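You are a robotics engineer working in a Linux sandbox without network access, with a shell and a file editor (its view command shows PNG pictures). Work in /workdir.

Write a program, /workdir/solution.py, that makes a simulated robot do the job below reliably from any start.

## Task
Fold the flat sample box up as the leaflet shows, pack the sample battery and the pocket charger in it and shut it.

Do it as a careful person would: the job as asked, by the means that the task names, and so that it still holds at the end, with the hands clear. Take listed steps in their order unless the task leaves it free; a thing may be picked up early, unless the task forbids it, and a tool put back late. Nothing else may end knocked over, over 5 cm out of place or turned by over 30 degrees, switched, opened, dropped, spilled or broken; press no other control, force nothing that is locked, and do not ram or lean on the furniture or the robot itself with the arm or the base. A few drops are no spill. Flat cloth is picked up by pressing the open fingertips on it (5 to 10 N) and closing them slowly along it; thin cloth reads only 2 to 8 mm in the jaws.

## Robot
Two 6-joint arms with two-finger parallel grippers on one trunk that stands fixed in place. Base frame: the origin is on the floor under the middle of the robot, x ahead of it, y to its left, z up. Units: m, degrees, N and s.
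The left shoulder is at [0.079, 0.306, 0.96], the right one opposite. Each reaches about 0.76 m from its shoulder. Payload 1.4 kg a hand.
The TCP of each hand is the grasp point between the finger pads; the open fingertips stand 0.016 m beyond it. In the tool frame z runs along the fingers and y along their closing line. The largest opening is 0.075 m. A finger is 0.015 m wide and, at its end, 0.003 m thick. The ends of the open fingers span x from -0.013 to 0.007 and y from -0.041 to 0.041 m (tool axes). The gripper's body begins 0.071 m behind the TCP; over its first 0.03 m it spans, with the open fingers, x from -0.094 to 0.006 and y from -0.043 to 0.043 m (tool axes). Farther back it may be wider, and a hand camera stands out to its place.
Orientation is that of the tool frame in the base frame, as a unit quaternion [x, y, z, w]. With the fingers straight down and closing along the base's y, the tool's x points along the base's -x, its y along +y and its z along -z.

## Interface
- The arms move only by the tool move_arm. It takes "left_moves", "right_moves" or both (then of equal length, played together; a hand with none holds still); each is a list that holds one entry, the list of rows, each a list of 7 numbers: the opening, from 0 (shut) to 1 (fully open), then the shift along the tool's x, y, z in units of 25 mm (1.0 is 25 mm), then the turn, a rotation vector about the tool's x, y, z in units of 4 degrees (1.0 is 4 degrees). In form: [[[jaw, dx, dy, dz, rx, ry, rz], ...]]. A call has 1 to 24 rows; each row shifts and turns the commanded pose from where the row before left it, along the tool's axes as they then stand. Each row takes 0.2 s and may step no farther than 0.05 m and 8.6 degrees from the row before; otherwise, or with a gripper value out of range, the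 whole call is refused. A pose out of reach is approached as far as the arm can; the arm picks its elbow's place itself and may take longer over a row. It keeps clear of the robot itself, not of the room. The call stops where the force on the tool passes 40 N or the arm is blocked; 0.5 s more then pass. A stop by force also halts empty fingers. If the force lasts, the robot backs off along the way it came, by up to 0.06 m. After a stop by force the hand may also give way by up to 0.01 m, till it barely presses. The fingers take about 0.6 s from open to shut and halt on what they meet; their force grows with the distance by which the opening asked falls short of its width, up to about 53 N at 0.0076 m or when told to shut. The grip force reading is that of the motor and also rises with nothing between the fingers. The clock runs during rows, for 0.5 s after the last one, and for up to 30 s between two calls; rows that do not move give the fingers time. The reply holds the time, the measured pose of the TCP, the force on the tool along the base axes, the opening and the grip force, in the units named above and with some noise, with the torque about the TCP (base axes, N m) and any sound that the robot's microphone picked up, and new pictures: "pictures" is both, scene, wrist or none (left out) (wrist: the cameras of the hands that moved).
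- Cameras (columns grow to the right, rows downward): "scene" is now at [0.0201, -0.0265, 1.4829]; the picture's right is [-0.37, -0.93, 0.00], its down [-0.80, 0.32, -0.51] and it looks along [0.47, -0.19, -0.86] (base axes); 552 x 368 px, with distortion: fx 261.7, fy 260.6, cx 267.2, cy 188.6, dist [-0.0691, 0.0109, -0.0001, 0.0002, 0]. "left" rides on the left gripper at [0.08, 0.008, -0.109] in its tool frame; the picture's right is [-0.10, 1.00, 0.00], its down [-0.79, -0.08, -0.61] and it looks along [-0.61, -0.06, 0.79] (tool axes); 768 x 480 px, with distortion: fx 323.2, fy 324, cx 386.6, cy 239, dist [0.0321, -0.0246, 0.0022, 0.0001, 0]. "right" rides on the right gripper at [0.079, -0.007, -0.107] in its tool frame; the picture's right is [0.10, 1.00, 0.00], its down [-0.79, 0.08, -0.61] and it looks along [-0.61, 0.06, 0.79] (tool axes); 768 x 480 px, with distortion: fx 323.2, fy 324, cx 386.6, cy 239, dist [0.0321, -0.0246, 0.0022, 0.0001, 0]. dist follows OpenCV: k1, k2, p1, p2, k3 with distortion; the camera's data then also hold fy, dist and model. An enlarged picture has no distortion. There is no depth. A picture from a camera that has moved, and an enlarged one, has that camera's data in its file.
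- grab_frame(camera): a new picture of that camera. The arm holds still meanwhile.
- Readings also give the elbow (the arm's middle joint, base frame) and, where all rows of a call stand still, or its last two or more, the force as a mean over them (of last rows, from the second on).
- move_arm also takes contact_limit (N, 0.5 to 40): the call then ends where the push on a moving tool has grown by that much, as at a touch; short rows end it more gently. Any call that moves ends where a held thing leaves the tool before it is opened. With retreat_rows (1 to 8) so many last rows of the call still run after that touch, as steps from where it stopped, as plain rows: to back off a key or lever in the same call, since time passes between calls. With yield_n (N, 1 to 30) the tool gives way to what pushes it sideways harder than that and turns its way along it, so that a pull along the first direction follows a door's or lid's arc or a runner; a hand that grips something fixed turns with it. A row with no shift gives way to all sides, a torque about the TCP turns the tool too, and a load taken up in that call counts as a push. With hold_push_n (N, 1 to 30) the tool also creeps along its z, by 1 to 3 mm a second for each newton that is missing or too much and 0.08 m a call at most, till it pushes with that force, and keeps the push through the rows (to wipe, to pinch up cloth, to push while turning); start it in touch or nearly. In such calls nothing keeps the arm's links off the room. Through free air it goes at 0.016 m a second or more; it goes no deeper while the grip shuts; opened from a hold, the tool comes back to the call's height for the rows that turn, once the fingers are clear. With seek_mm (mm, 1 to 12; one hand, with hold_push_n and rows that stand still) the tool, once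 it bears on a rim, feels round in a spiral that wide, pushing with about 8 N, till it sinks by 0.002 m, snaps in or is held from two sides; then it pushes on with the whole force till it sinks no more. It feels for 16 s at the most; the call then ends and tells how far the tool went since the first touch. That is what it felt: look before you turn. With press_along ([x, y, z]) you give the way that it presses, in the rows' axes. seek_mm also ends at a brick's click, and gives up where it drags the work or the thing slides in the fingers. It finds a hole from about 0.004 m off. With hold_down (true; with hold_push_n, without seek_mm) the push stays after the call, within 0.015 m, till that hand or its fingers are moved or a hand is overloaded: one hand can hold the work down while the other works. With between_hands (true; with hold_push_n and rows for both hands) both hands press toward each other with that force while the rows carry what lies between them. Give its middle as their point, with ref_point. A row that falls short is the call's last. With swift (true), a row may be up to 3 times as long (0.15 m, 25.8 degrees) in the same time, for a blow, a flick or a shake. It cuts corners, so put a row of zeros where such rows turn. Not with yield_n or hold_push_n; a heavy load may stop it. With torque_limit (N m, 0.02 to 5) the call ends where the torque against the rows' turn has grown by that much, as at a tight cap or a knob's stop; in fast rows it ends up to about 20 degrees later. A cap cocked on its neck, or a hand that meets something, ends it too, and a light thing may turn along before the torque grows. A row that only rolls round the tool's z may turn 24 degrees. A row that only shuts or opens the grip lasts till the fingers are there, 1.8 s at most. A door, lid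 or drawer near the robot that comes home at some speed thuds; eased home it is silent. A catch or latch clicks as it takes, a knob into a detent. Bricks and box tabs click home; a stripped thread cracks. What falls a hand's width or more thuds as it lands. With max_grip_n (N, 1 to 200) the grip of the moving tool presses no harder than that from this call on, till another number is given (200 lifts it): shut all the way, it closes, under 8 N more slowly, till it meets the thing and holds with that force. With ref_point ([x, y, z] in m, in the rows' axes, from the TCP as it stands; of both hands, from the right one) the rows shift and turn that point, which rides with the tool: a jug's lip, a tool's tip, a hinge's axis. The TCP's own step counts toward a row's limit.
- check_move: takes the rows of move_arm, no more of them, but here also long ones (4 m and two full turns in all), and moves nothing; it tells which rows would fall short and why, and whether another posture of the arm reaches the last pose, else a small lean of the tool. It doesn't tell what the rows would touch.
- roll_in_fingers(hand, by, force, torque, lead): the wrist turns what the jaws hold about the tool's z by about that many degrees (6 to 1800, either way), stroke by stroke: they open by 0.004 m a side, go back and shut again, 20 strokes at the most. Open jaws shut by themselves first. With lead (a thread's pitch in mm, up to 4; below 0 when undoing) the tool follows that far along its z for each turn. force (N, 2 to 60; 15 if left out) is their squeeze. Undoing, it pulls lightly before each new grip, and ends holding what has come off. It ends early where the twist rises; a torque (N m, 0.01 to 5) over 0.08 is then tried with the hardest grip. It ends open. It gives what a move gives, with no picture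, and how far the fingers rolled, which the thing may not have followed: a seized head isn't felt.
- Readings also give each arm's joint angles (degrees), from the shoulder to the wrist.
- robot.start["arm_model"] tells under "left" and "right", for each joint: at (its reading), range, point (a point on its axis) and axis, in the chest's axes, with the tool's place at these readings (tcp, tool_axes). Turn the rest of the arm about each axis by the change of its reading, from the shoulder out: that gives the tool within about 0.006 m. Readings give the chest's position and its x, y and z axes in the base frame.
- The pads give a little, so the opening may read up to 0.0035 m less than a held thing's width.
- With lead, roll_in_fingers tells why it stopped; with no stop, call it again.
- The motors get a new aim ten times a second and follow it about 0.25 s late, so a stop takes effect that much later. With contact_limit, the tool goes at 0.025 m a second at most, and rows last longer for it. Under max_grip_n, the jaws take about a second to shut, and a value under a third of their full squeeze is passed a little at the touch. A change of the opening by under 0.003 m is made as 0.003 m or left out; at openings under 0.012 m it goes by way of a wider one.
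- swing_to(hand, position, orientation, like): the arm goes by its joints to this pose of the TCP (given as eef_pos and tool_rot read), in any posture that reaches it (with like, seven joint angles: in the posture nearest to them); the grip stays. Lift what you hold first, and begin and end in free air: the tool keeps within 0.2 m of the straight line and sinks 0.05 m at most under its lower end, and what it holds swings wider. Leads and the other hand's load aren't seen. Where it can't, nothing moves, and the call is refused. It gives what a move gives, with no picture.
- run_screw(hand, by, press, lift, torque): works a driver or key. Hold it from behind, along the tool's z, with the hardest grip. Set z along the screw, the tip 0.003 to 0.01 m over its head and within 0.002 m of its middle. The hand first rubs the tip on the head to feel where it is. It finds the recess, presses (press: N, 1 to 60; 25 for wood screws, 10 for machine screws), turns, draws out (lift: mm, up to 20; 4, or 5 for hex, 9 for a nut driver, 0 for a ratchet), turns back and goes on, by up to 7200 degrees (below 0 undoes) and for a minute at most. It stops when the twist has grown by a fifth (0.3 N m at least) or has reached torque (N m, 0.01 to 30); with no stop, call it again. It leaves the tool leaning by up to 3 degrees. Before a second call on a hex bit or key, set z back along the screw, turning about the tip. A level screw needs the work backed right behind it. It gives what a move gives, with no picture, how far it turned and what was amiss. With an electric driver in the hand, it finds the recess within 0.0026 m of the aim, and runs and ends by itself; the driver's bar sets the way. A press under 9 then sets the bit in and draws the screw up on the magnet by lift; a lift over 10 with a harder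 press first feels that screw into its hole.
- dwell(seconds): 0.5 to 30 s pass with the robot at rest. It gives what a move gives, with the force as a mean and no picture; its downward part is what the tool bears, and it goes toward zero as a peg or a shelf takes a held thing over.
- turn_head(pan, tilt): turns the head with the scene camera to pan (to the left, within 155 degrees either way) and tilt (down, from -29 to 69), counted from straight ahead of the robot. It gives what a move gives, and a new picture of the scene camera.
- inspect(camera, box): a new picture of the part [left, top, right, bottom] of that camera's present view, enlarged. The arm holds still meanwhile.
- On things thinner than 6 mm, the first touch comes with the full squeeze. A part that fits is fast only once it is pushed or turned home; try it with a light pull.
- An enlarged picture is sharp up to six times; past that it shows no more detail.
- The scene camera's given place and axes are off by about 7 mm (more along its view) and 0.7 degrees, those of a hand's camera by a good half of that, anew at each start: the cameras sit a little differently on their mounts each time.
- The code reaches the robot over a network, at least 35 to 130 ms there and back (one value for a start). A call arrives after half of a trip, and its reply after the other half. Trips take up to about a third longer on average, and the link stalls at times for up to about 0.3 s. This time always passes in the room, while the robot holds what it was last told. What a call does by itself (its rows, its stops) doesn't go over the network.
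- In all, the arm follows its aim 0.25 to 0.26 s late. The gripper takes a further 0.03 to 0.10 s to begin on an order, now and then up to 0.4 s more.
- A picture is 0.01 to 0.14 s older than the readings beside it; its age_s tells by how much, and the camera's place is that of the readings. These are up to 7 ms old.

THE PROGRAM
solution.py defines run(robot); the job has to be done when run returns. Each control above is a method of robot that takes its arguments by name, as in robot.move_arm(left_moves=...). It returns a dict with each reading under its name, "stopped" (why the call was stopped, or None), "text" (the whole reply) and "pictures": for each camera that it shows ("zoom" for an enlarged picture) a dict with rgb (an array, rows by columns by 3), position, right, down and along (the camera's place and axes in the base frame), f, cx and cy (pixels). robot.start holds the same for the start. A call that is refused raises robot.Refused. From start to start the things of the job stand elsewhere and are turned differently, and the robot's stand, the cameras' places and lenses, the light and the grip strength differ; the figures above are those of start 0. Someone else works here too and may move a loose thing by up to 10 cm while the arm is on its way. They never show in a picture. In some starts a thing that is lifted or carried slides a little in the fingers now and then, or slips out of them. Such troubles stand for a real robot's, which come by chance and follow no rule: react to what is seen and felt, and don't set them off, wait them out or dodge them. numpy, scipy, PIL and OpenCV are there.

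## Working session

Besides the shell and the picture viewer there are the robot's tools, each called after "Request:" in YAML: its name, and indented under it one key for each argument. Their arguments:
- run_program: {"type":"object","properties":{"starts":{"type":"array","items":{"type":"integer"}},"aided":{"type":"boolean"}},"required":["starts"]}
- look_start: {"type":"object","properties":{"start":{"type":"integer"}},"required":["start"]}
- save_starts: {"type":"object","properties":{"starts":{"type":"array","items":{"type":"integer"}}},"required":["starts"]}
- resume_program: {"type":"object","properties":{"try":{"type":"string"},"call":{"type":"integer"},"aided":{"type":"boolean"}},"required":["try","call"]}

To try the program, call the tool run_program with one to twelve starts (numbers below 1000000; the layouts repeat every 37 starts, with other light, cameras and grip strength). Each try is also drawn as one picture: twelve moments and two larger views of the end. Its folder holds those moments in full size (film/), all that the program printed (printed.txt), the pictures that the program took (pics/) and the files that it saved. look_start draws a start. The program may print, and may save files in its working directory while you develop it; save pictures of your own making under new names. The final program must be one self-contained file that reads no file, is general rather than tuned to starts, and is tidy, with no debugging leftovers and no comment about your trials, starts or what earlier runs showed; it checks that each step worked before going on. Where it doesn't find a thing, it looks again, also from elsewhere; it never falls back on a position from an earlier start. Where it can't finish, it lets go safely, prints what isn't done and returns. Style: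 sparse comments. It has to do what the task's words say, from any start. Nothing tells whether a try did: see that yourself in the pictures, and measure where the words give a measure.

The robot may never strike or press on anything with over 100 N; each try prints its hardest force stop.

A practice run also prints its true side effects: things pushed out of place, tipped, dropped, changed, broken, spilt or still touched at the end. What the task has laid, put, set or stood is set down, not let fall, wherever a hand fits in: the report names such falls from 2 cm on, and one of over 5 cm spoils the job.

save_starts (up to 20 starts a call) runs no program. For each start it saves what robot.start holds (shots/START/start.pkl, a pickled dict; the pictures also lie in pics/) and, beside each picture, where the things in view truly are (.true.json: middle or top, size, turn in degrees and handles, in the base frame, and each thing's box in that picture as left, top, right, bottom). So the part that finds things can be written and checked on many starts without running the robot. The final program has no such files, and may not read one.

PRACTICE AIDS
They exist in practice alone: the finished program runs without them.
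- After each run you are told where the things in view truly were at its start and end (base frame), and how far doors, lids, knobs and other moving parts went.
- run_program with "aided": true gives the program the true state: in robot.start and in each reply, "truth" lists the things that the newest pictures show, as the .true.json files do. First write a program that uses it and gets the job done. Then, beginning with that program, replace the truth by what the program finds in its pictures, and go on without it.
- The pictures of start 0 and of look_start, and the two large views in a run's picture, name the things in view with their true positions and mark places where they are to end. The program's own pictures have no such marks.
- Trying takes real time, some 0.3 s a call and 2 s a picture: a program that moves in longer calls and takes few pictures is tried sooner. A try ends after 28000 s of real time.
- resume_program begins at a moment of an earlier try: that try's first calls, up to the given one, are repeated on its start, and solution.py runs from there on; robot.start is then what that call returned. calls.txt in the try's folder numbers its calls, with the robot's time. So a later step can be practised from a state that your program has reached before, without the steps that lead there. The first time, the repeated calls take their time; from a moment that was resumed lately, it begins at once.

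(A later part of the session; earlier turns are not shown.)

```bash
cd /workdir && cat src/e_cell.py src/g_job.py
```

```text
WHOLE_TABLE = (0.1, -0.7), (0.9, 0.7)


class Cell(Rig):
    """The rig with its cameras, and what it knows of the box, the items and the table."""

    def __init__(self, robot):
        super().__init__(robot)
        self.box = self.table = self.pan = self.overview = None
        self.items = [Item('battery', (0.085, 0.05, 0.017), True, -0.034),
                      Item('charger', (0.068, 0.044, 0.018), False, 0.036)]
        self.head_error = ZERO, np.eye(3)

    def placed_items(self):
        return [item for item in self.items if item.place is not None]

    def obstacles(self):
        if self.table is None:
            return super().obstacles()
        clouds = [thing.cloud() for thing in [self.box] + self.placed_items()]
        return np.concatenate(clouds + [self.table.wall])

    def face(self, pan):
        if pan != self.pan:
            reply = self.call('turn_head', pan=pan, tilt=60)
            self.pan, self.overview = pan, Picture(reply['pictures']['scene'], self.arms)

    def head_picture(self, low, high):
        """An enlarged picture of that part of the table."""
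        corners = self.overview.project(
            np.array([(x, y, TABLE) for x, y in itertools.product(*zip(low, high))]))
        size = self.overview.size
        half = size / 2 * np.clip((np.ptp(corners, axis=0) / size).max(), 0.17, 1)
        middle = np.clip((corners.min(0) + corners.max(0)) / 2, half, size - half)
        frame = np.r_[middle - half, middle + half].round().astype(int).tolist()
        reply = self.call('inspect', camera='scene', box=frame)
        picture = Picture(reply['pictures']['zoom'], self.arms)
        (shift, turn), axes = self.head_error, picture.axes
        return picture.moved(axes @ shift, axes @ turn @ axes.T)

    def hand_picture(self, arm):
        picture = Picture(self.call('grab_frame', camera=arm.name)['pictures'][arm.name], self.arms)
        if arm.jaw == 1 and (mount := picture.mount_error(arm)) is not None:
            arm.mounts += [mount] if np.abs(mount).max() < 0.015 else []
        tip, R = arm.real()
        turn, mount = R @ arm.R.T, np.median(arm.mounts or [ZERO], 0)
        position = tip - R @ (TIP + mount) + turn @ (picture.position - arm.p)
        return picture.moved(position - picture.position, turn)

    def view(self, low, high, scale, arm=None, without=()):
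        picture = self.hand_picture(arm) if arm else self.head_picture(low, high)
        for item in without:
            picture.hide(item.cloud())
        return TopView(picture, low, high, scale)

    def lookouts(self):
        """Brings one camera after the other to bear on the table; None stands for the head's."""
        for pan in (0, 25, -25):
            self.face(pan)
            yield None
        for arm in self.arms:
            self.travel({arm: Pose(vec(0.33, 0.24 * arm.side, 0.99), tool(-20 * arm.side), 0)})
            yield arm
            self.park()

    def around_box(self):
        corners = self.box.put('floor', np.array(list(itertools.product((-0.17, 0.17), (-0.22, 0.33), [0]))))
        return corners.min(0)[:2] - [0, 0.02], corners.max(0)[:2] + [0.07, 0.02]

    def box_view(self):
        self.face(0)
        return self.view(*self.around_box(), 0.001, without=self.placed_items())

    def rolled(self):
        return self.box['front wall'] > 78 and sum(self.box[name] for name in FRONT) > 245

    def see(self, *groups):
        """Measures the box anew; the creases in groups may have any angle by now."""
        fixed = [name for name in PANELS if self.rolled() and ('side' in name or 'front ear' in name)]
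        loose = [name for name in PANELS if self.box[name] > 2 and name not in fixed]
        lookouts = self.lookouts()
        while True:
            view = self.box_view()
            box = view.fit(self.box, loose, groups)
            if view.agreement(box, view.card) > 0.8:
                self.box = box
                return
            if (arm := next(lookouts, False)) is False:
                raise Hitch('the box is not to be seen')
            view = self.view(*WHOLE_TABLE, 0.004, arm)
            yaws = self.box.place[2] + np.arange(-48, 49, 6)
            self.box = view.settle(view.locate(self.box, view.card, yaws, 0.34), view.card)
            self.park()

    def spot(self, item, arm=None, radius=0.1):
        """The item as a close look near its supposed place shows it, or None."""
        view = self.view(item.place[:2] - radius, item.place[:2] + radius, 0.0015, arm)
        evidence = view.looks_like(item)
        item = view.settle(view.locate(item, evidence, range(0, 180, 10), 0.08), evidence)
        return item if view.agreement(item, evidence) > 0.65 else None

    def find(self, item):
        self.face(0)
        guess, item.place = item.moved(item.place), None
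        if guess.place is not None and (found := self.spot(guess)):
            item.place = found.place
            return
        for arm in self.lookouts():
            view = self.view(*WHOLE_TABLE, 0.004, arm)
            evidence = view.looks_like(item)
            for _ in range(3):
                guess = view.locate(item.moved(vec(0.45, 0, 0)), evidence, range(0, 180, 15), 0.08)
                if found := self.spot(guess, arm):
                    item.place = found.place
                    return
                evidence[np.linalg.norm(view.grid - guess.place[:2], axis=2) < 0.06] = -1
        raise Hitch(f'the {item.name} is not to be seen')

    def survey(self):
        """Finds the blank, the items and the table. A lid lying to the right mirrors the world."""
        for arm in self.lookouts():
            view = self.view(*WHOLE_TABLE, 0.004, arm)
            box = view.locate(Box((0.42, 0, 0)), view.card, range(-180, 180, 6), 0.34)
            self.box = view.settle(box, view.card)
            if view.agreement(self.box, view.card) > 0.7:
                break
        x, y, yaw = self.box.place
        if abs(yaw) > 90:
            self.left, self.right, self.pan = self.right, self.left, None
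            self.box = Box((x, -y, wrap(180 - yaw)))
            for arm in self.arms:
                arm.mirror()
        self.park()
        self.head_error = ZERO, np.eye(3)
        self.see()
        picture = self.head_picture(*self.around_box())
        if fit := picture.align(self.box, (8, 5, 4, 3, 3, 3)):
            self.head_error = ((fit[0].position - picture.position) @ picture.axes,
                               picture.axes.T @ fit[0].axes)
        for item in self.items:
            self.find(item)
        self.face(0)
        self.table = Table(self.view(*WHOLE_TABLE, 0.004), [self.box] + self.items)

    def approach(self, goals):
        """Brings the hands up to the box, and checks that it still lies where it was seen."""
        self.travel(goals)
        view = self.box_view()
        box = view.refine(self.box, [], 2)
        if (np.abs(box.place - self.box.place) > (0.008, 0.008, 4)).any():
            raise Hitch('the box has moved')

    def sight(self, arm, pose):
        """Learns the arm's error from its camera's picture of the flat blank."""
        self.approach({arm: pose})
        picture, (tip, R) = self.hand_picture(arm), arm.real()
        view = TopView(picture, *self.around_box(), 0.004)
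        seen = view.settle(self.box, view.card)
        turn = self.box.B @ seen.B.T
        eye = self.box.at('floor', 0, 0) + turn @ (picture.position - seen.at('floor', 0, 0))
        if fit := picture.moved(eye - picture.position, turn).align(self.box, (30, 20, 12, 8, 5, 4, 3, 3)):
            turn = fit[0].axes @ picture.axes.T
            lever, J = turn @ (tip - picture.position), np.eye(6)
            J[:3, 3:] = cross(np.eye(3), lever).T
            noise = 0.16 * J @ np.linalg.inv(fit[1] + 1e-3 * np.eye(6)) @ J.T
            arm.learn(fit[0].position + lever, turn @ R, noise)

    def calibrate(self, count):
        spots = (((-0.05, 0.14, 0.08), -30, 0), ((-0.08, 0.04, 0.08), -75, 30),
                 ((0.06, 0.03, 0.06), -60, 15), ((-0.06, 0.09, 0.05), 0, 20),
                 ((-0.02, 0.11, 0.05), -100, 15), ((-0.02, 0.08, 0.09), -45, 10))
        for arm in self.arms:
            for offset, azimuth, tilt in spots[arm.sightings:] + spots[:arm.sightings]:
                if arm.sightings < count:
                    tip = self.box.at('floor', 0, 0.04) + vec(*offset) * [1, arm.side, 1]
                    tip[0] = np.clip(tip[0], 0.3, min(0.46, self.table.wall[:, 0].min() - 0.11))
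                    self.sight(arm, Pose(tip, tool(azimuth * arm.side, tilt), 1))
            self.park()
def reaching(arm, point):
    """A tool orientation in which the arm can press on that point."""
    x, y = point[:2] - arm.point[0, :2]
    return tool(np.degrees(np.arctan2(y, x)), np.interp(np.hypot(x, y), (0.3, 0.45, 0.7), (10, 15, 55)))


def drag(cell, paths, press):
    """Presses closed fingertips on the first point of each path and draws them along it."""
    turns = {arm: reaching(arm, max(path, key=lambda p: np.linalg.norm(p - arm.point[0])))
             for arm, path in paths.items()}
    down = -press * Z
    starts = {arm: Pose(path[0], turns[arm], 0) for arm, path in paths.items()}
    yield {arm: pose.but(0.04 * Z) for arm, pose in starts.items()}
    cell.go({arm: [pose.but(0.015 * Z), pose.but(0.005 * Z), pose, pose.but(force=down / 2),
                   pose.but(force=down)] for arm, pose in starts.items()}, step=0.012)
    ways = {}
    for arm, path in paths.items():
        way = [Pose(b, turns[arm], 0, down + 0.35 * press * (b - a) / (np.linalg.norm(b - a) + 0.001))
               for a, b in zip(path, path[1:])]
        ways[arm] = way + way[-1:] * 2
    cell.go(ways, step=0.012)
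    ends = {arm: Pose(*arm.real()) for arm in paths}
    cell.go({arm: [pose.but(force=down), pose, pose, pose.but(0.04 * Z)] for arm, pose in ends.items()})


def between(box, place, count=7):
    return [box.moved(x) for x in np.linspace(box.place, place, count)]


def slide_item(cell, item, goal):
    arm = cell.left if item.place[1] > 0 else cell.right
    path = list(np.linspace(*(vec(*p[:2], TABLE + item.size[2]) for p in (item.place, goal)), 3))
    for hover in drag(cell, {arm: path}, 6):
        cell.travel(hover)
        seen = cell.spot(item, arm)
        if seen is None or np.linalg.norm((seen.place - item.place)[:2]) > 0.015:
            raise Hitch(f'the {item.name} has moved')
    item.place = vec(*goal, item.place[2])
    cell.park()
    cell.find(item)


def distances(points, cloud):
    return np.linalg.norm(points[:, None, :2] - cloud[:, :2], axis=2).min(1)


def free_spot(cell, item, cloud):
    """The nearest spot for the item that is in easy reach and well away from the cloud."""
    spots, side = cell.table.spots, np.sign(item.place[1])
    others = [other.cloud() for other in cell.placed_items() if other is not item]
    clearance = distances(spots, np.concatenate([cloud, cell.table.wall] + others))
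    reach = np.linalg.norm(spots - (0.06, 0.3 * side), axis=1)
    cost = (np.linalg.norm(spots - item.place[:2], axis=1) + 20 * np.maximum(0.105 - clearance, 0)
            + 5 * np.maximum(np.abs(reach - 0.35) - 0.1, 0))
    return spots[cost.argmin()]


def move_box(cell, place):
    box, steps = cell.box, between(cell.box, place)
    if box['near side'] > 70:
        hold = side_hold(cell, -1)
        cell.approach({hold.arm: hold.hover()})
        hold.land(1)
        way = []
        for cell.box in steps:
            hold = side_hold(cell, -1)
            way.append(hold.pressed(1))
        cell.go({hold.arm: way + way[-1:]}, step=0.012, turn=4)
        hold.leave()
    else:
        paths = {}
        for arm, ys in ((cell.left, (0.22, 0.19, 0.15, 0.1)), (cell.right, (-0.16, -0.1, -0.05))):
            options = [[step.at('floor', x, y, CARD) for step in steps] for y in ys for x in (0, 0.05)]
            paths[arm] = next((path for path in options if all(
                max(cell.table.edge + 0.03, 0.27) < point[0] < 0.6 for point in path)), options[-1])
        for hover in drag(cell, paths, 8):
            cell.approach(hover)
        cell.box = steps[-1]
    cell.park()
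    cell.see()


def work_place(cell, yaw):
    """A place for the box in reach of both hands, clear of the leaflet and the table's edge."""
    edge, wall = cell.table.edge, cell.table.wall
    xs = np.arange(0.35, 0.44, 0.002)
    leaflet = wall[np.abs(wall[:, 1]) < 0.2, 0].min()
    cost = (np.abs(xs - 0.39) + 10 * np.maximum(edge + 0.078 - xs, 0) + 5 * np.maximum(xs + 0.175 - leaflet, 0)
            + 3 * np.maximum(0.018 - np.abs(xs - 0.15 - edge), 0))
    return vec(xs[cost.argmin()], -0.048, yaw)


def arrange(cell, yaw):
    """Clears the items out of the way and brings the box to its work place."""
    place = work_place(cell, yaw)
    swept = np.concatenate([box.cloud() for box in between(cell.box, place, 5) + [Box(vec(*place[:2], 0))]])
    for item in cell.items:
        if not packed(cell, item):
            cell.find(item)
            for _ in range(3):
                if distances(item.cloud(), swept).min() < 0.035:
                    slide_item(cell, item, free_spot(cell, item, swept))
    for tolerance in (1, 1, 1.5, 2):
        if (np.abs(cell.box.place - place) > tolerance * vec(0.009, 0.012, 3)).any():
            move_box(cell, place)


def packed(cell, item):
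    if item.place is None:
        return False
    corners = (item.cloud()[:, :3] - cell.box.at('floor', 0, 0)) @ cell.box.B
    return (np.abs(corners[:, :2]) < (0.08, 0.059)).all()


def grasp(cell, arm, item):
    """A grasp across the item that is in reach and clear of the rest, or None."""
    obstacles = np.r_[cell.box.cloud(), cell.table.wall]
    other = cell.other(arm)
    other, options = other.body(other.aim, other.jaw), []
    for azimuth in wrap(item.place[2] + vec(0, 180)):
        pose = Pose(vec(*item.place[:2], TABLE + 0.004), tool(azimuth), 1)
        (q, miss), above = arm.solve(pose.tip, pose.R), arm.solve(pose.tip + 0.05 * Z, pose.R)[1]
        if max(miss, above) < 0.002 and room(arm.body(q, 1), other, obstacles) > 0.01:
            options.append((abs(azimuth + 30 * arm.side), pose))
    return min(options, key=lambda option: option[0])[1] if options else None


def pack(cell, item):
    cell.find(item)
    box, arm = cell.box, cell.left if item.place[1] > cell.box.place[1] else cell.right
    if not grasp(cell, arm, item):
        slide_item(cell, item, free_spot(cell, item, box.cloud()))
    for _ in range(3):
        if not (pose := grasp(cell, arm, item)):
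            raise Hitch(f'the {item.name} cannot be gripped where it lies')
        cell.travel({arm: pose.but(0.05 * Z)})
        if not (seen := cell.spot(item, arm, 0.16)):
            raise Hitch(f'the {item.name} has moved')
        shift, item.place = seen.place - item.place, seen.place
        if np.linalg.norm(shift[:2]) < 0.012 and abs(wrap(shift[2], 180)) < 12:
            break
    pose = grasp(cell, arm, item) or pose
    berth = Pose(box.at('floor', item.berth, 0.004, 0.0055), box.B @ tool(-90 * arm.side), 0)

    def check_grip():
        if abs(arm.width - item.size[1] + 0.001) > 0.006:
            raise Hitch(f'the {item.name} is not in the hand')

    cell.go({arm: [pose.but(0.015 * Z), pose, pose]})
    cell.go({arm: [pose.but(jaw=0)] * 7}, max_grip_n=25)
    check_grip()
    item.place = None
    cell.go({arm: [pose.but(0.03 * Z, 0)]})
    cell.travel({arm: berth.but(0.085 * Z)})
    check_grip()
    cell.go({arm: [berth.but(0.01 * Z), berth] + [berth.but(force=-2 * Z)] * 2}, step=0.015)
    opened = berth.but(jaw=(item.size[1] + 0.008) / OPENING)
    cell.go({arm: [opened] * 3 + [opened.but(0.085 * Z)]}, max_grip_n=200)
    item.place = vec(*berth.tip[:2], box.place[2] + 90)
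    cell.park()
    cell.find(item)


Step = collections.namedtuple('Step', 'name done action yaw creases')


def plan(cell):
    """The leaflet's steps in order, each with the test that it is done."""
    def folded(name, angle):
        return lambda: cell.box[name] > angle

    def fold(name, angle, action, *arguments, yaw=0, creases=None):
        return Step(f'the {name}', folded(name, angle), lambda: action(cell, *arguments), yaw,
                    creases or [(name,)])

    def calibration(count, yaw):
        return Step('the calibration', lambda: min(arm.sightings for arm in cell.arms) >= count,
                    lambda: cell.calibrate(count), yaw, [])

    def packing(item):
        return Step(f'packing the {item.name}', lambda: packed(cell, item), lambda: pack(cell, item), 7, [])

    steps = [calibration(2, None), calibration(5, 0)]
    for sx in (1, -1):
        steps += [fold(part('side', sx), 42, lift_side, sx), fold(part('side', sx), 72, set_side, sx)]
    steps += [fold(part('front ear', sx), 76, fold_ear, -1, sx) for sx in (1, -1)]
    steps += [fold('front wall', 35, lift_front, creases=[FRONT]),
              Step('the inner wall', cell.rolled, lambda: roll_front(cell), 0, [FRONT]),
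              Step('the tabs', lambda: cell.clicks >= 2, lambda: roll_front(cell), 0, [FRONT])]
    steps += [fold(part('back ear', sx), 76, fold_ear, 1, sx) for sx in (1, -1)]
    steps += [Step('lifting the lid', lambda: cell.box.at('flap', 0, 0.2978)[2] > TABLE + 0.016
                   or cell.box['back wall'] > 20, lambda: lift_lid(cell), 0, [BACK[:2]]),
              fold('back wall', 22, fold_back, creases=[BACK[:2]]),
              fold('far wing', 80, fold_wing, 1, yaw=22), fold('near wing', 80, fold_wing, -1, yaw=7),
              fold('flap', 50, fold_flap, yaw=7)]
    steps += [packing(item) for item in cell.items]
    return steps + [Step('shutting the lid', lambda: cell.box['back wall'] > 82 and cell.box['lid'] > 85,
                         lambda: shut(cell), 7, [BACK])]


def attempt(cell, action):
    """Runs the action and parks the arms; after a hitch it lets go first."""
    for _ in range(3):
        try:
            action()
            return cell.park()
        except Hitch as hitch:
            print('Hitch:', hitch)
            cell.let_go()
            action = cell.reset_commands


def work(cell):
    """Takes the first step that is not done, till none is left; gives those that are left."""
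    steps, tries = plan(cell), collections.Counter()
    while undone := [step for step in steps if not step.done()]:
        step = undone[0]
        tries[steps.index(step)] += 1
        if tries[steps.index(step)] > 5:
            break

        def act():
            if step.yaw is not None:
                arrange(cell, step.yaw)
            step.action()

        attempt(cell, act)
        attempt(cell, lambda: cell.see(*step.creases))
    return list(dict.fromkeys(step.name for step in undone))


def run(robot):
    cell = Cell(robot)
    attempt(cell, cell.reset_commands)
    for _ in range(3):
        if cell.table is None:
            attempt(cell, cell.survey)
    undone = work(cell) if cell.table else ['all of the job']
    print('Not done: ' + ', '.join(undone) + '.' if undone else 'The box is folded, packed and shut.')
```

```bash
cd /workdir && cat src/f_folds.py
```

```text
PINCH = 0.005  # the opening that holds card firmly


class Hold:
    """A hand that keeps the box in place, by pressing on its floor or by gripping a side."""

    def __init__(self, cell, arm, panel, point, R):
        self.cell, self.arm, self.panel = cell, arm, panel
        self.pose = Pose(cell.box.at('floor', *point), cell.box.B @ R, 0)

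    def make_room(self, work, shapes):
        """Varies the pose to keep clear of the other hand's work and of the box in these shapes."""
        arm, other, B, start = self.arm, self.cell.other(self.arm), self.cell.box.B, self.pose
        bodies = [other.body(q, jaw, command) for q, command, jaw in self.cell.legs(other, work)]
        bodies = [np.concatenate(balls) for balls in zip(*bodies)]
        names = [name for name in PANELS if name not in ('floor', self.panel)]
        obstacles = np.concatenate([box.cloud(names) for box in shapes] + [self.cell.table.wall])
        seed = arm.solve(start.tip, start.R)[0]

        def varied(x):
            return Pose(start.tip + B[:, :2] @ x[:2] / 100, expm(B @ x[2:] / 8) @ start.R, 0, -10 * Z)

        def score(x):
            pose = varied(x)
            q, miss = arm.solve(pose.tip, pose.R, seed)
            space = room(arm.body(q, 0, arm.loaded(q, pose)), bodies, obstacles)
            return min(space, 0.015, 0.15 * np.abs(q - arm.limits).min()) - miss - 0.0004 * x @ x

        freedom = np.eye(5) if self.panel == 'floor' else np.eye(5)[1:3]
        self.pose = varied(climb(score, np.zeros(5), freedom, 2)[0]).but()

    def hover(self):
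        if self.panel == 'floor':
            return self.pose.but(0.03 * Z)
        return self.pose.but(0.035 * (Z - 0.5 * self.pose.R[:, 2]), 0.5)

    def pressed(self, press, pull=ZERO):
        return self.pose.but(force=pull - press * Z)

    def land(self, press):
        pose = self.pose
        if self.panel == 'floor':
            way = [pose.but(0.02 * Z), pose.but(0.01 * Z), pose, pose]
        else:
            way = [pose.but(jaw=0.5), pose.but(jaw=0.2), pose.but(jaw=0.2), pose, pose, pose]
        self.cell.go({self.arm: way + [self.pressed(press / 3), self.pressed(press)]})

    def leave(self):
        opened = self.pose.but(jaw=0 if self.panel == 'floor' else 0.5)
        self.cell.go({self.arm: [self.pose, self.pose, opened, opened, self.hover()]})


def side_hold(cell, sx):
    return Hold(cell, cell.right, part('side', sx), (0.0865 * sx, -0.021, 0.04), tool(90, 43))


def floor_hold(cell, x, y, R):
    return Hold(cell, cell.left, 'floor', (x, y, CARD), R)


class Lever:
    """The pad of an open hand's outer finger, which wedges up the free edge of a flat panel."""

    def __init__(self, box, outward, azimuth, rim):
        self.u, self.B, self.azimuth, self.rim = box.B @ outward, box.B, azimuth, rim
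        self.along = box.B @ rot(Z, azimuth) @ X

    def pad(self, point, force=ZERO, corner=-1, rock=-2, yaw=9, ramp=6, jaw=1):
        u = self.u
        R = rot(cross(u, Z), -ramp) @ rot(cross(u, self.along), yaw) @ self.B @ tool(self.azimuth, rock)
        return Pose(point, R, jaw, force, vec(0.0075 * corner, jaw * OPENING / 2 * np.sign(u @ R[:, 1]), 0))

    def under(self, angle, depth, force=ZERO, jaw=1, rock=30):
        point = self.rim(angle) - depth * (Z + 0.15 * self.u) - 0.013 * self.along
        return self.pad(point, force, 1, rock, -6, min(12, 4 + angle / 5), jaw)

    def wedge(self, push, lift, angles):
        """One corner of the pad lifts the edge by friction, then the other rolls in under it."""
        u, rim = self.u, self.rim
        out, force = rim(0) + 0.008 * u, lift * Z - push * u
        landing = [self.pad(out + 0.03 * Z, rock=10), self.pad(out + 0.012 * Z, rock=2), self.pad(out),
                   self.pad(out, -3 * Z), self.pad(out, -3 * Z), self.pad(rim(0), -3 * u - 2 * Z)]
        return landing + [self.pad(rim(0), -push * u - Z)] * 2, [
            self.pad(rim(angles[0]), force, rock=0), self.pad(rim(angles[1]), force, rock=25),
            self.pad(rim(angles[2]), force, rock=25, yaw=-9)]

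    def lift(self, cell, arm, hold, press, push, lift, angles, way, shapes, height):
        """Gets under the edge, which is at that height, and takes it along way: (angle, pose)."""
        landing, rolling = self.wedge(push, lift, angles)
        if height > TABLE + 0.022:
            start = min(range(90), key=lambda angle: abs(self.rim(angle)[2] - height))
            ready = self.under(start, 0.014).but(0.014 * self.u)
            landing, rolling = [ready.but(0.035 * Z), ready], []
            way = [(angle, pose) for angle, pose in way if angle > start] or way[-1:]
        way = rolling + [pose for _, pose in way]
        hold.make_room(landing + way, shapes)
        cell.approach({hold.arm: hold.hover(), arm: landing[0]})
        hold.land(press)
        pulls = [hold.pressed(press, self.u * (-0.6 * pose.force @ self.u)) for pose in landing + way]
        cell.go({arm: landing[1:], hold.arm: pulls[1:len(landing)]})
        cell.go({arm: way, hold.arm: pulls[len(landing):]}, step=0.012, turn=5)


def side_holder(cell, sx):
    if sx > 0:
        return floor_hold(cell, -0.058, -0.004, tool(0, 28, 90))
    return floor_hold(cell, 0.002, 0.032, tool(-115, 27, -82))


def lift_side(cell, sx):
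    box, arm, side, hold = cell.box, cell.right, part('side', sx), side_holder(cell, sx)
    lever = Lever(box, X * sx, 90, lambda a: box.bent(side, a).at(side, 0.1445 * sx, -0.025, -CARD))

    def push(angle, share=1):
        (s, c), u = sincos(angle), lever.u
        force = -6 * u + max(-1, 3.5 - angle / 12) * Z if angle < 50 else 3.2 * (c * Z * 0.5 - s * u)
        return lever.under(angle, min(0.009, 0.005 + angle / 12e3), force * share,
                           1 if angle < 70 else 0.4, min(35, 22 + angle / 4))

    way = [(angle, push(angle)) for angle in (25, 42, 58, 74, 88, 100, 110, 116)]
    lever.lift(cell, arm, hold, 15, 7, 3, (5, 10, 12), way,
               [box.bent(side, 116)], lever.rim(box[side])[2])
    cell.wait(3)
    free = push(72, 0)
    cell.go({arm: [push(104, 0), push(88, 0), free, free.but(0.05 * Z)], hold.arm: [hold.pressed(12)]})
    hold.leave()


def set_side(cell, sx):
    """Bends a side far past upright, so that it stands nearly upright by itself."""
    box, arm, side, hold = cell.box, cell.right, part('side', sx), side_holder(cell, sx)
    u = box.B[:, 0] * sx

    def push(angle, force=0):
        bent = box.bent(side, angle)
        outward, _, normal = bent.axes(side)
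        R = rot(cross(u, Z), -np.interp(angle, (90, 130), (15, 5))) @ box.B @ tool(90, 35)
        return Pose(bent.at(side, 0.1265 * sx, -0.03, -CARD), R, 0,
                    force * (normal - 0.2 * sx * outward * (angle > 100)),
                    vec(0.0075, -0.003 * np.sign(u @ R[:, 1]), 0))

    ready = push(60).but(u * max(0.008, 0.058 * sincos(box[side])[1] - 0.01))
    way = [push(*step) for step in ((70, 3), (90, 3), (105, 3), (120, 4), (130, 5), (140, 6), (148, 6), (152, 6))]
    hold.make_room([ready] + way, [box.bent(side, 138)])
    cell.approach({hold.arm: hold.hover(), arm: ready.but(0.04 * Z)})
    hold.land(12)
    cell.go({arm: [ready] + way, hold.arm: [hold.pressed(12, 2 * u)]}, step=0.012)
    cell.wait(12)
    free = push(70)
    cell.go({arm: [push(angle) for angle in range(140, 65, -15)] + [free, free.but(0.05 * Z)],
             hold.arm: [hold.pressed(12)]}, step=0.015)
    hold.leave()


def crease(cell, arm, hold, take, away, bend, ease, shapes):
    """Grips a panel by its faces, bends it well past its goal, lets it set, and eases it back."""
    leave = ease[-1].but(-0.045 * ease[-1].R[:, 2])
    hold.make_room([take.but(away), take] + bend + [leave], shapes)
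    cell.approach({hold.arm: hold.hover(), arm: take.but(away)})
    hold.land(9)
    cell.go({arm: [take] + [bend[0].but(jaw=0.25)] * 2 + [bend[0]] * 4})
    if arm.width < 0.0009:
        raise Hitch('the card is not between the fingers')
    cell.go({arm: bend}, step=0.015)
    cell.wait(10)
    cell.go({arm: ease + ease[-1:] + [leave]})
    hold.leave()


def eased(grip, goal):
    steps = ((goal, 0.1), (135, 0.1), (120, 0.2), (105, 0.2), (92, 0.3), (90, 0.4))
    return [grip(angle).but(jaw=jaw) for angle, jaw in steps]


def fold_ear(cell, end, sx):
    box, side, ear = cell.box, part('side', sx), part('front ear' if end < 0 else 'back ear', sx)
    if end > 0:
        arm, hold, upright, lean = cell.left, side_hold(cell, -sx), 90, 4 if sx > 0 else -14
    elif sx > 0:
        arm, hold, upright, lean = cell.right, floor_hold(cell, -0.016, 0.049, tool(-74, 42, 21)), 87, 0
    else:
        arm, hold, upright, lean = cell.right, floor_hold(cell, 0.012, 0.05, tool(-92, 41, -58)), 87, 0

    def grip(angle, wall=upright):
        bent = box.bent((side, ear), wall, angle)
        up, away, _ = box.bent((side, ear), upright, max(angle, first)).axes(ear) * sx
        return Pose(bent.at(ear, 0.1235 * sx, 0.108 * end), tool_axes(away * end, -up) @ rot(Y, lean), PINCH)

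    first = max(box[ear], 25 if end > 0 > sx else 12)
    bend = [grip(angle) for angle in np.linspace(first, 152, 11)]
    ease = eased(grip, 152) + [grip(90, box[side]).but(jaw=0.4)]
    take = grip(box[ear], box[side]).but(jaw=0.5)
    crease(cell, arm, hold, take, -0.035 * take.R[:, 2], bend, ease, [box.bent(ear, 90), box.bent(ear, 150)])


def lift_front(cell):
    box, arm, hold = cell.box, cell.right, floor_hold(cell, 0, 0.025, tool(-90, 46, -65))

    def rim(angle):
        give = min(11, angle / 2)
        return box.bent(FRONT, angle, give, give).at('inner wall', 0.015, -0.1892, -CARD)

    def push(angle):
        force = sincos(angle + 15)[1] * Z - 2.5 * lever.u
        return lever.under(angle, min(0.014, 0.005 + angle / 5e3), force, 1 if angle < 45 else 0.5)

    lever = Lever(box, -Y, 0, rim)
    way = [(angle, push(angle)) for angle in (15, 25, 35, 50, 65, 78, 84)]
    lever.lift(cell, arm, hold, 12, 4.5, 1.5, (2, 4, 5), way, [box.bent(FRONT, 90, 10, 10)],
               box.at('inner wall', 0, -0.1892)[2])
    cell.wait(5)
    ease = [lever.under(angle, 0.012, jaw=0.5) for angle in (75, 60, 45, 35)]
    cell.go({arm: ease + [ease[-1].but(0.06 * Z)], hold.arm: [hold.pressed(12)]}, step=0.015)
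    hold.leave()


def roll_front(cell):
    """Rolls the inner wall in over the ears, and presses its tabs home."""
    box, arm = cell.box, cell.right
    hold = Hold(cell, cell.left, 'far side', (0.086, 0.03, 0.034), tool(-90, 36))
    front, top, inner = (box[name] for name in FRONT)

    def push(angles, force=0, azimuth=-70, tilt=22, jaw=1, lean=0):
        bent = box.bent(FRONT, *np.maximum(angles, (0, min(top, 52), min(inner, 22))))
        return Pose(bent.at('inner wall', -0.043, -0.1736, -0.003),
                    box.B @ tool(azimuth, lean) @ rot(X, -tilt), jaw, bent.axes('inner wall')[2] * force,
                    vec(-0.005 * azimuth / 70, jaw * OPENING / 2, 0))

    def at_wall(x, z, jaw=0, rock=0, press=0):
        return Pose(box.at('floor', x, -0.063, z), box.B @ rot(X, rock) @ tool(0, 15), jaw, -press * Z)

    if cell.rolled():
        way = [at_wall(-0.043, 0.08, 0.6), at_wall(-0.043, 0.018, 0.6)]
    else:
        ready = push((front - 5, top, inner))
        away = -0.03 * box.B[:, 1] - 0.007 * Z if top + inner < 40 else 0.03 * Z
        way = [ready.but(away), ready, push((max(front, 65), 5, 5), 1), push((88, 10, 10), 2),
               push((88, 25, 15), 2.5), push((88, 40, 15), 3)]
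        # The hand's other finger brings the near side upright before the wall wraps its ear.
        way += [push((88, 52, 18), 3.5, tilt=22 + 10 * u, jaw=1 - 0.33 * u) for u in (0, 0.33, 0.66, 1, 1, 1)]
        way += [push((90, 70, 20), 4, tilt=30, jaw=0.67)] * 2
        way += [push((90, 82, 22), 4.5, *turned) for turned in (
            (-70, 25, 0.64), (-70, 25, 0.64), (-70, 20, 0.9), (-70, -6, 1), (-35, -8, 1, 8), (0, 0, 1, 15))]
        way += [push(angles, 4, 0, 0, jaw, 15) for angles, jaw in (
            ((90, 88, 40), 1), ((90, 90, 60), 0.9), ((90, 90, 75), 0.6))]
    pinch = [at_wall(-0.043, 0.018, 0, rock) for rock in [0] * 8 + [10] * 3 + [-10] * 3 + [0] * 2]
    pinch += [at_wall(-0.043, 0.018, 0.4)] * 3 + [at_wall(-0.043, 0.08, 0.4)]

    def press(x, force):
        return [at_wall(x, z, 0, 0, share * force) for z, share in (
            (0.08, 0), (0.08, 0), (0.068, 0), (0.06, 0), (0.06, 0.25), (0.06, 0.6), (0.06, 0.6),
            (0.06, 1), (0.06, 1), (0.06, 1), (0.06, 0), (0.08, 0))]

    hold.make_room(way + pinch[8:14:3] + press(-0.02, 20)[::4], [box.bent(FRONT, 90, 50, 15)])
    cell.approach({hold.arm: hold.hover(), arm: way[0]})
    hold.land(8)
    cell.go({arm: way + pinch, hold.arm: [hold.pressed(8, -box.B[:, 1])]}, step=0.012, turn=5)
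    for x, force in ((-0.02, 20), (-0.045, 22), (-0.01, 26)):
        if cell.clicks < 2:
            cell.go({arm: press(x, force)}, step=0.012)
    hold.leave()


def lift_lid(cell):
    """Raises the flap's edge far enough for a finger to pass under it."""
    box, arm, hold = cell.box, cell.left, side_hold(cell, -1)

    def rim(angle):
        give = min(0.6 * angle, 22)
        return box.bent(BACK, angle, give, give / 3).at('flap', 0.015, 0.2978, -CARD)

    def push(angle):
        force = sincos(angle + 15)[1] * Z - 2 * lever.u
        return lever.under(angle, min(0.014, 0.005 + angle / 3e3), force)

    lever = Lever(box, Y, 0, rim)
    way = [(angle, push(angle)) for angle in (11, 19, 27, 34)]
    lever.lift(cell, arm, hold, 10, 4.5, 1.5, (1.5, 3.1, 3.8), way, [box], box.at('flap', 0, 0.2978)[2])
    cell.wait(8)
    ease = [lever.under(angle, 0.012).but(0.01 * lever.u) for angle in (27, 19, 8)]
    cell.go({arm: ease + [ease[-1].but(0.02 * lever.u + 0.05 * Z)], hold.arm: [hold.pressed(10)]}, step=0.015)
    hold.leave()


def flap_grip(box, rock, pitch=0):
    point = box.at('flap', 0, 0.272)
    point[2] = max(point[2], TABLE + 0.022)
    across, outward, _ = box.bent('flap', max(box['flap'], pitch - box['back wall'] - box['lid'])).axes('flap')
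    return Pose(point, tool_axes(-across, -outward) @ rot(Y, -rock), PINCH)


def fold_back(cell):
    box = cell.box

    def grip(back, lid):
        return flap_grip(box.bent(BACK, back, lid, 0), 20, 30)

    take = flap_grip(box, 20, 30).but(jaw=0.55)
    way = [angles for angles in ((20, 14), (35, 10), (50, 8), (65, 6), (80, 5), (91, 4))
           if angles[0] > box['back wall']]
    bend = [take.but(jaw=PINCH)] + [pose.but(force=-1.5 * pose.R[:, 2]) for pose in itertools.starmap(grip, way)]
    ease = [grip(back, 5) for back in (78, 66, 54)] + [grip(50, 5).but(jaw=0.5)]
    crease(cell, cell.left, side_hold(cell, -1), take, 0.04 * box.axes('flap')[1], bend, ease, [box])


def fold_wing(cell, sx):
    box, wing = cell.box, part('wing', sx)
    first, goal, lean = max(box[wing], 12 if sx > 0 else 25), 154, 9

    def grip(angle):
        back = np.interp(angle, (first, first + 40), (box['back wall'], max(box['back wall'], 50)))
        raised = box.bent('back wall', back)
        outward, along, normal = raised.bent(wing, max(angle, first)).axes(wing)
        R = rot(cross(outward * sx, -along), lean) @ tool_axes(-outward * sx, -along)
        return Pose(raised.bent(wing, angle).at(wing, 0.118 * sx, 0.208), R, PINCH)

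    take = grip(box[wing]).but(jaw=0.6)
    bend = [grip(angle) for angle in np.linspace(first, goal, 10)]
    crease(cell, cell.left, side_hold(cell, -1), take, 0.045 * box.axes(wing)[1], bend,
           eased(grip, goal), [box])


def fold_flap(cell):
    box = cell.box

    def grip(angle):
        back = min(box['back wall'], 134 - box['lid'] - angle)
        return flap_grip(box.bent(('back wall', 'flap'), back, angle), 30)

    take = grip(box['flap']).but(jaw=0.6)
    bend = [grip(angle) for angle in np.linspace(box['flap'], 106, 9)]
    ease = [grip(90), grip(75), grip(62), grip(62).but(jaw=0.5)]
    crease(cell, cell.left, side_hold(cell, -1), take, 0.04 * box.axes('flap')[1], bend, ease, [box])


def shut(cell):
    """The left hand swings the lid over while the right one steadies the box and tucks the flap in."""
    box, left, right = cell.box, cell.left, cell.right
    B, ahead = box.B, box.B[:, 1]

    def swing(back, lid, reach, tilt=None, force=0, backstop=0):
        """One finger on the lid; the other comes to lie behind the back wall."""
        bent = box.bent(BACK, back, lid)
        point = bent.at('lid', 0, 0.1244 + reach, -0.003)
        if tilt is None:
            tilt = np.degrees(np.arccos((0.0705 - (point - box.at('floor', 0, 0)) @ ahead) / 0.078))
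        return Pose(point, B @ rot(X, -tilt) @ tool(0, 20), 1,
                    bent.axes('lid')[2] * force - ahead * backstop, -0.039 * Y)

    def over(lid, force, backstop):
        return swing(90, lid, 0.052, None, force, backstop)

    def steady(force=0):
        return Pose(box.at('floor', 0, -0.07, 0.043), B @ rot(X, 62) @ tool(0, 15), 0, ahead * force)

    def tuck(lid, flap, force=0, reach=0.038, off=0):
        bent = box.bent(BACK, 90, lid, flap)
        R = B @ rot(X, np.interp(flap, (65, 105), (30, 48))) @ tool(0, 15)
        return Pose(bent.at('flap', 0, 0.2475 + reach, -0.003 - off), R, 0, bent.axes('flap')[2] * force)

    def on_lid(lid, force=0):
        point = box.bent(BACK, 90, lid).at('lid', 0, 0.232, -0.002)
        return Pose(point, B @ rot(X, 45) @ tool(0, 15), 0, -force * Z)

    def flush(up, force=0):
        """One finger on the lid and one on the wall's top, which stops it level."""
        return Pose(box.at('floor', 0, -0.051, 0.0595 + up), B @ tool(0, 15), 0.3, -force * Z)

    def both(*pairs):
        cell.go(dict(zip((left, right), map(list, zip(*pairs)))), step=0.012, turn=5)

    back, lid, flap = (box[name] for name in BACK)
    if back < 80 or lid < 66:
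        touch = swing(back, lid, 0.108, 70)
        cell.approach({left: touch.but(0.04 * ahead), right: steady().but(-0.025 * ahead)})
        both((touch, steady()), (swing(max(back, 60), max(lid, 8), 0.105, 70, 1), steady(0.5)),
             (swing(80, max(lid, 14), 0.1, 70, 1.5), steady(1)),
             (swing(90, max(lid, 18), 0.085, 70, 2), steady(1.5)),
             (swing(90, 26, 0.065, 70, 3), steady(2.5)), (swing(90, 38, 0.056, 66, 3.5), steady(2.5)),
             (swing(90, 45, 0.054, 62, 3.5), steady(1.5)), (over(51, 3.5, 0), steady(1.5)))
        ready = tuck(52, flap, off=0.018)
        cell.go({right: [steady(), steady().but(-0.05 * ahead), ready.but(-0.04 * ahead), ready]})
        both(*[(over(52, 2, backstop), tuck(*flap_push)) for backstop, *flap_push in (
            (0.3, 53, flap + 8, 0.8, 0.039), (1, 55, 80, 2.2, 0.039), (2, 57, 92, 3.4),
            (3, 57, 104, 4.2, 0.037), (3.4, 58, 110, 4.4, 0.036), (3.4, 58, 110, 4.4, 0.036))])
        both(*[(over(lid, 2, 3.4), tuck(lid + 1, 108, 4.3, 0.034)) for lid in (61, 66, 70, 70)])
        free = tuck(70, 100, 0, 0.032)
        clear = free.but(0.015 * Z - 0.03 * ahead)
        both(*[(over(70, 4, 0.5), pose) for pose in (
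            free, clear, on_lid(70).but(0.02 * Z - 0.03 * ahead), on_lid(70).but(0.008 * Z),
            on_lid(72), on_lid(76, 3))])
        cell.go({left: [over(70, 0, 0), over(70, 0, 0).but(0.04 * Z + 0.06 * ahead)]})
        cell.go({right: [on_lid(82, 5), on_lid(86, 5), on_lid(86, 5), on_lid(86), flush(0.03)]}, step=0.012)
    else:
        cell.approach({right: flush(0.07)})
    cell.go({right: [flush(0.012), flush(0), flush(0, 5)] + [flush(0, 12)] * 3 + [flush(0), flush(0.05)]},
            step=0.012)
```

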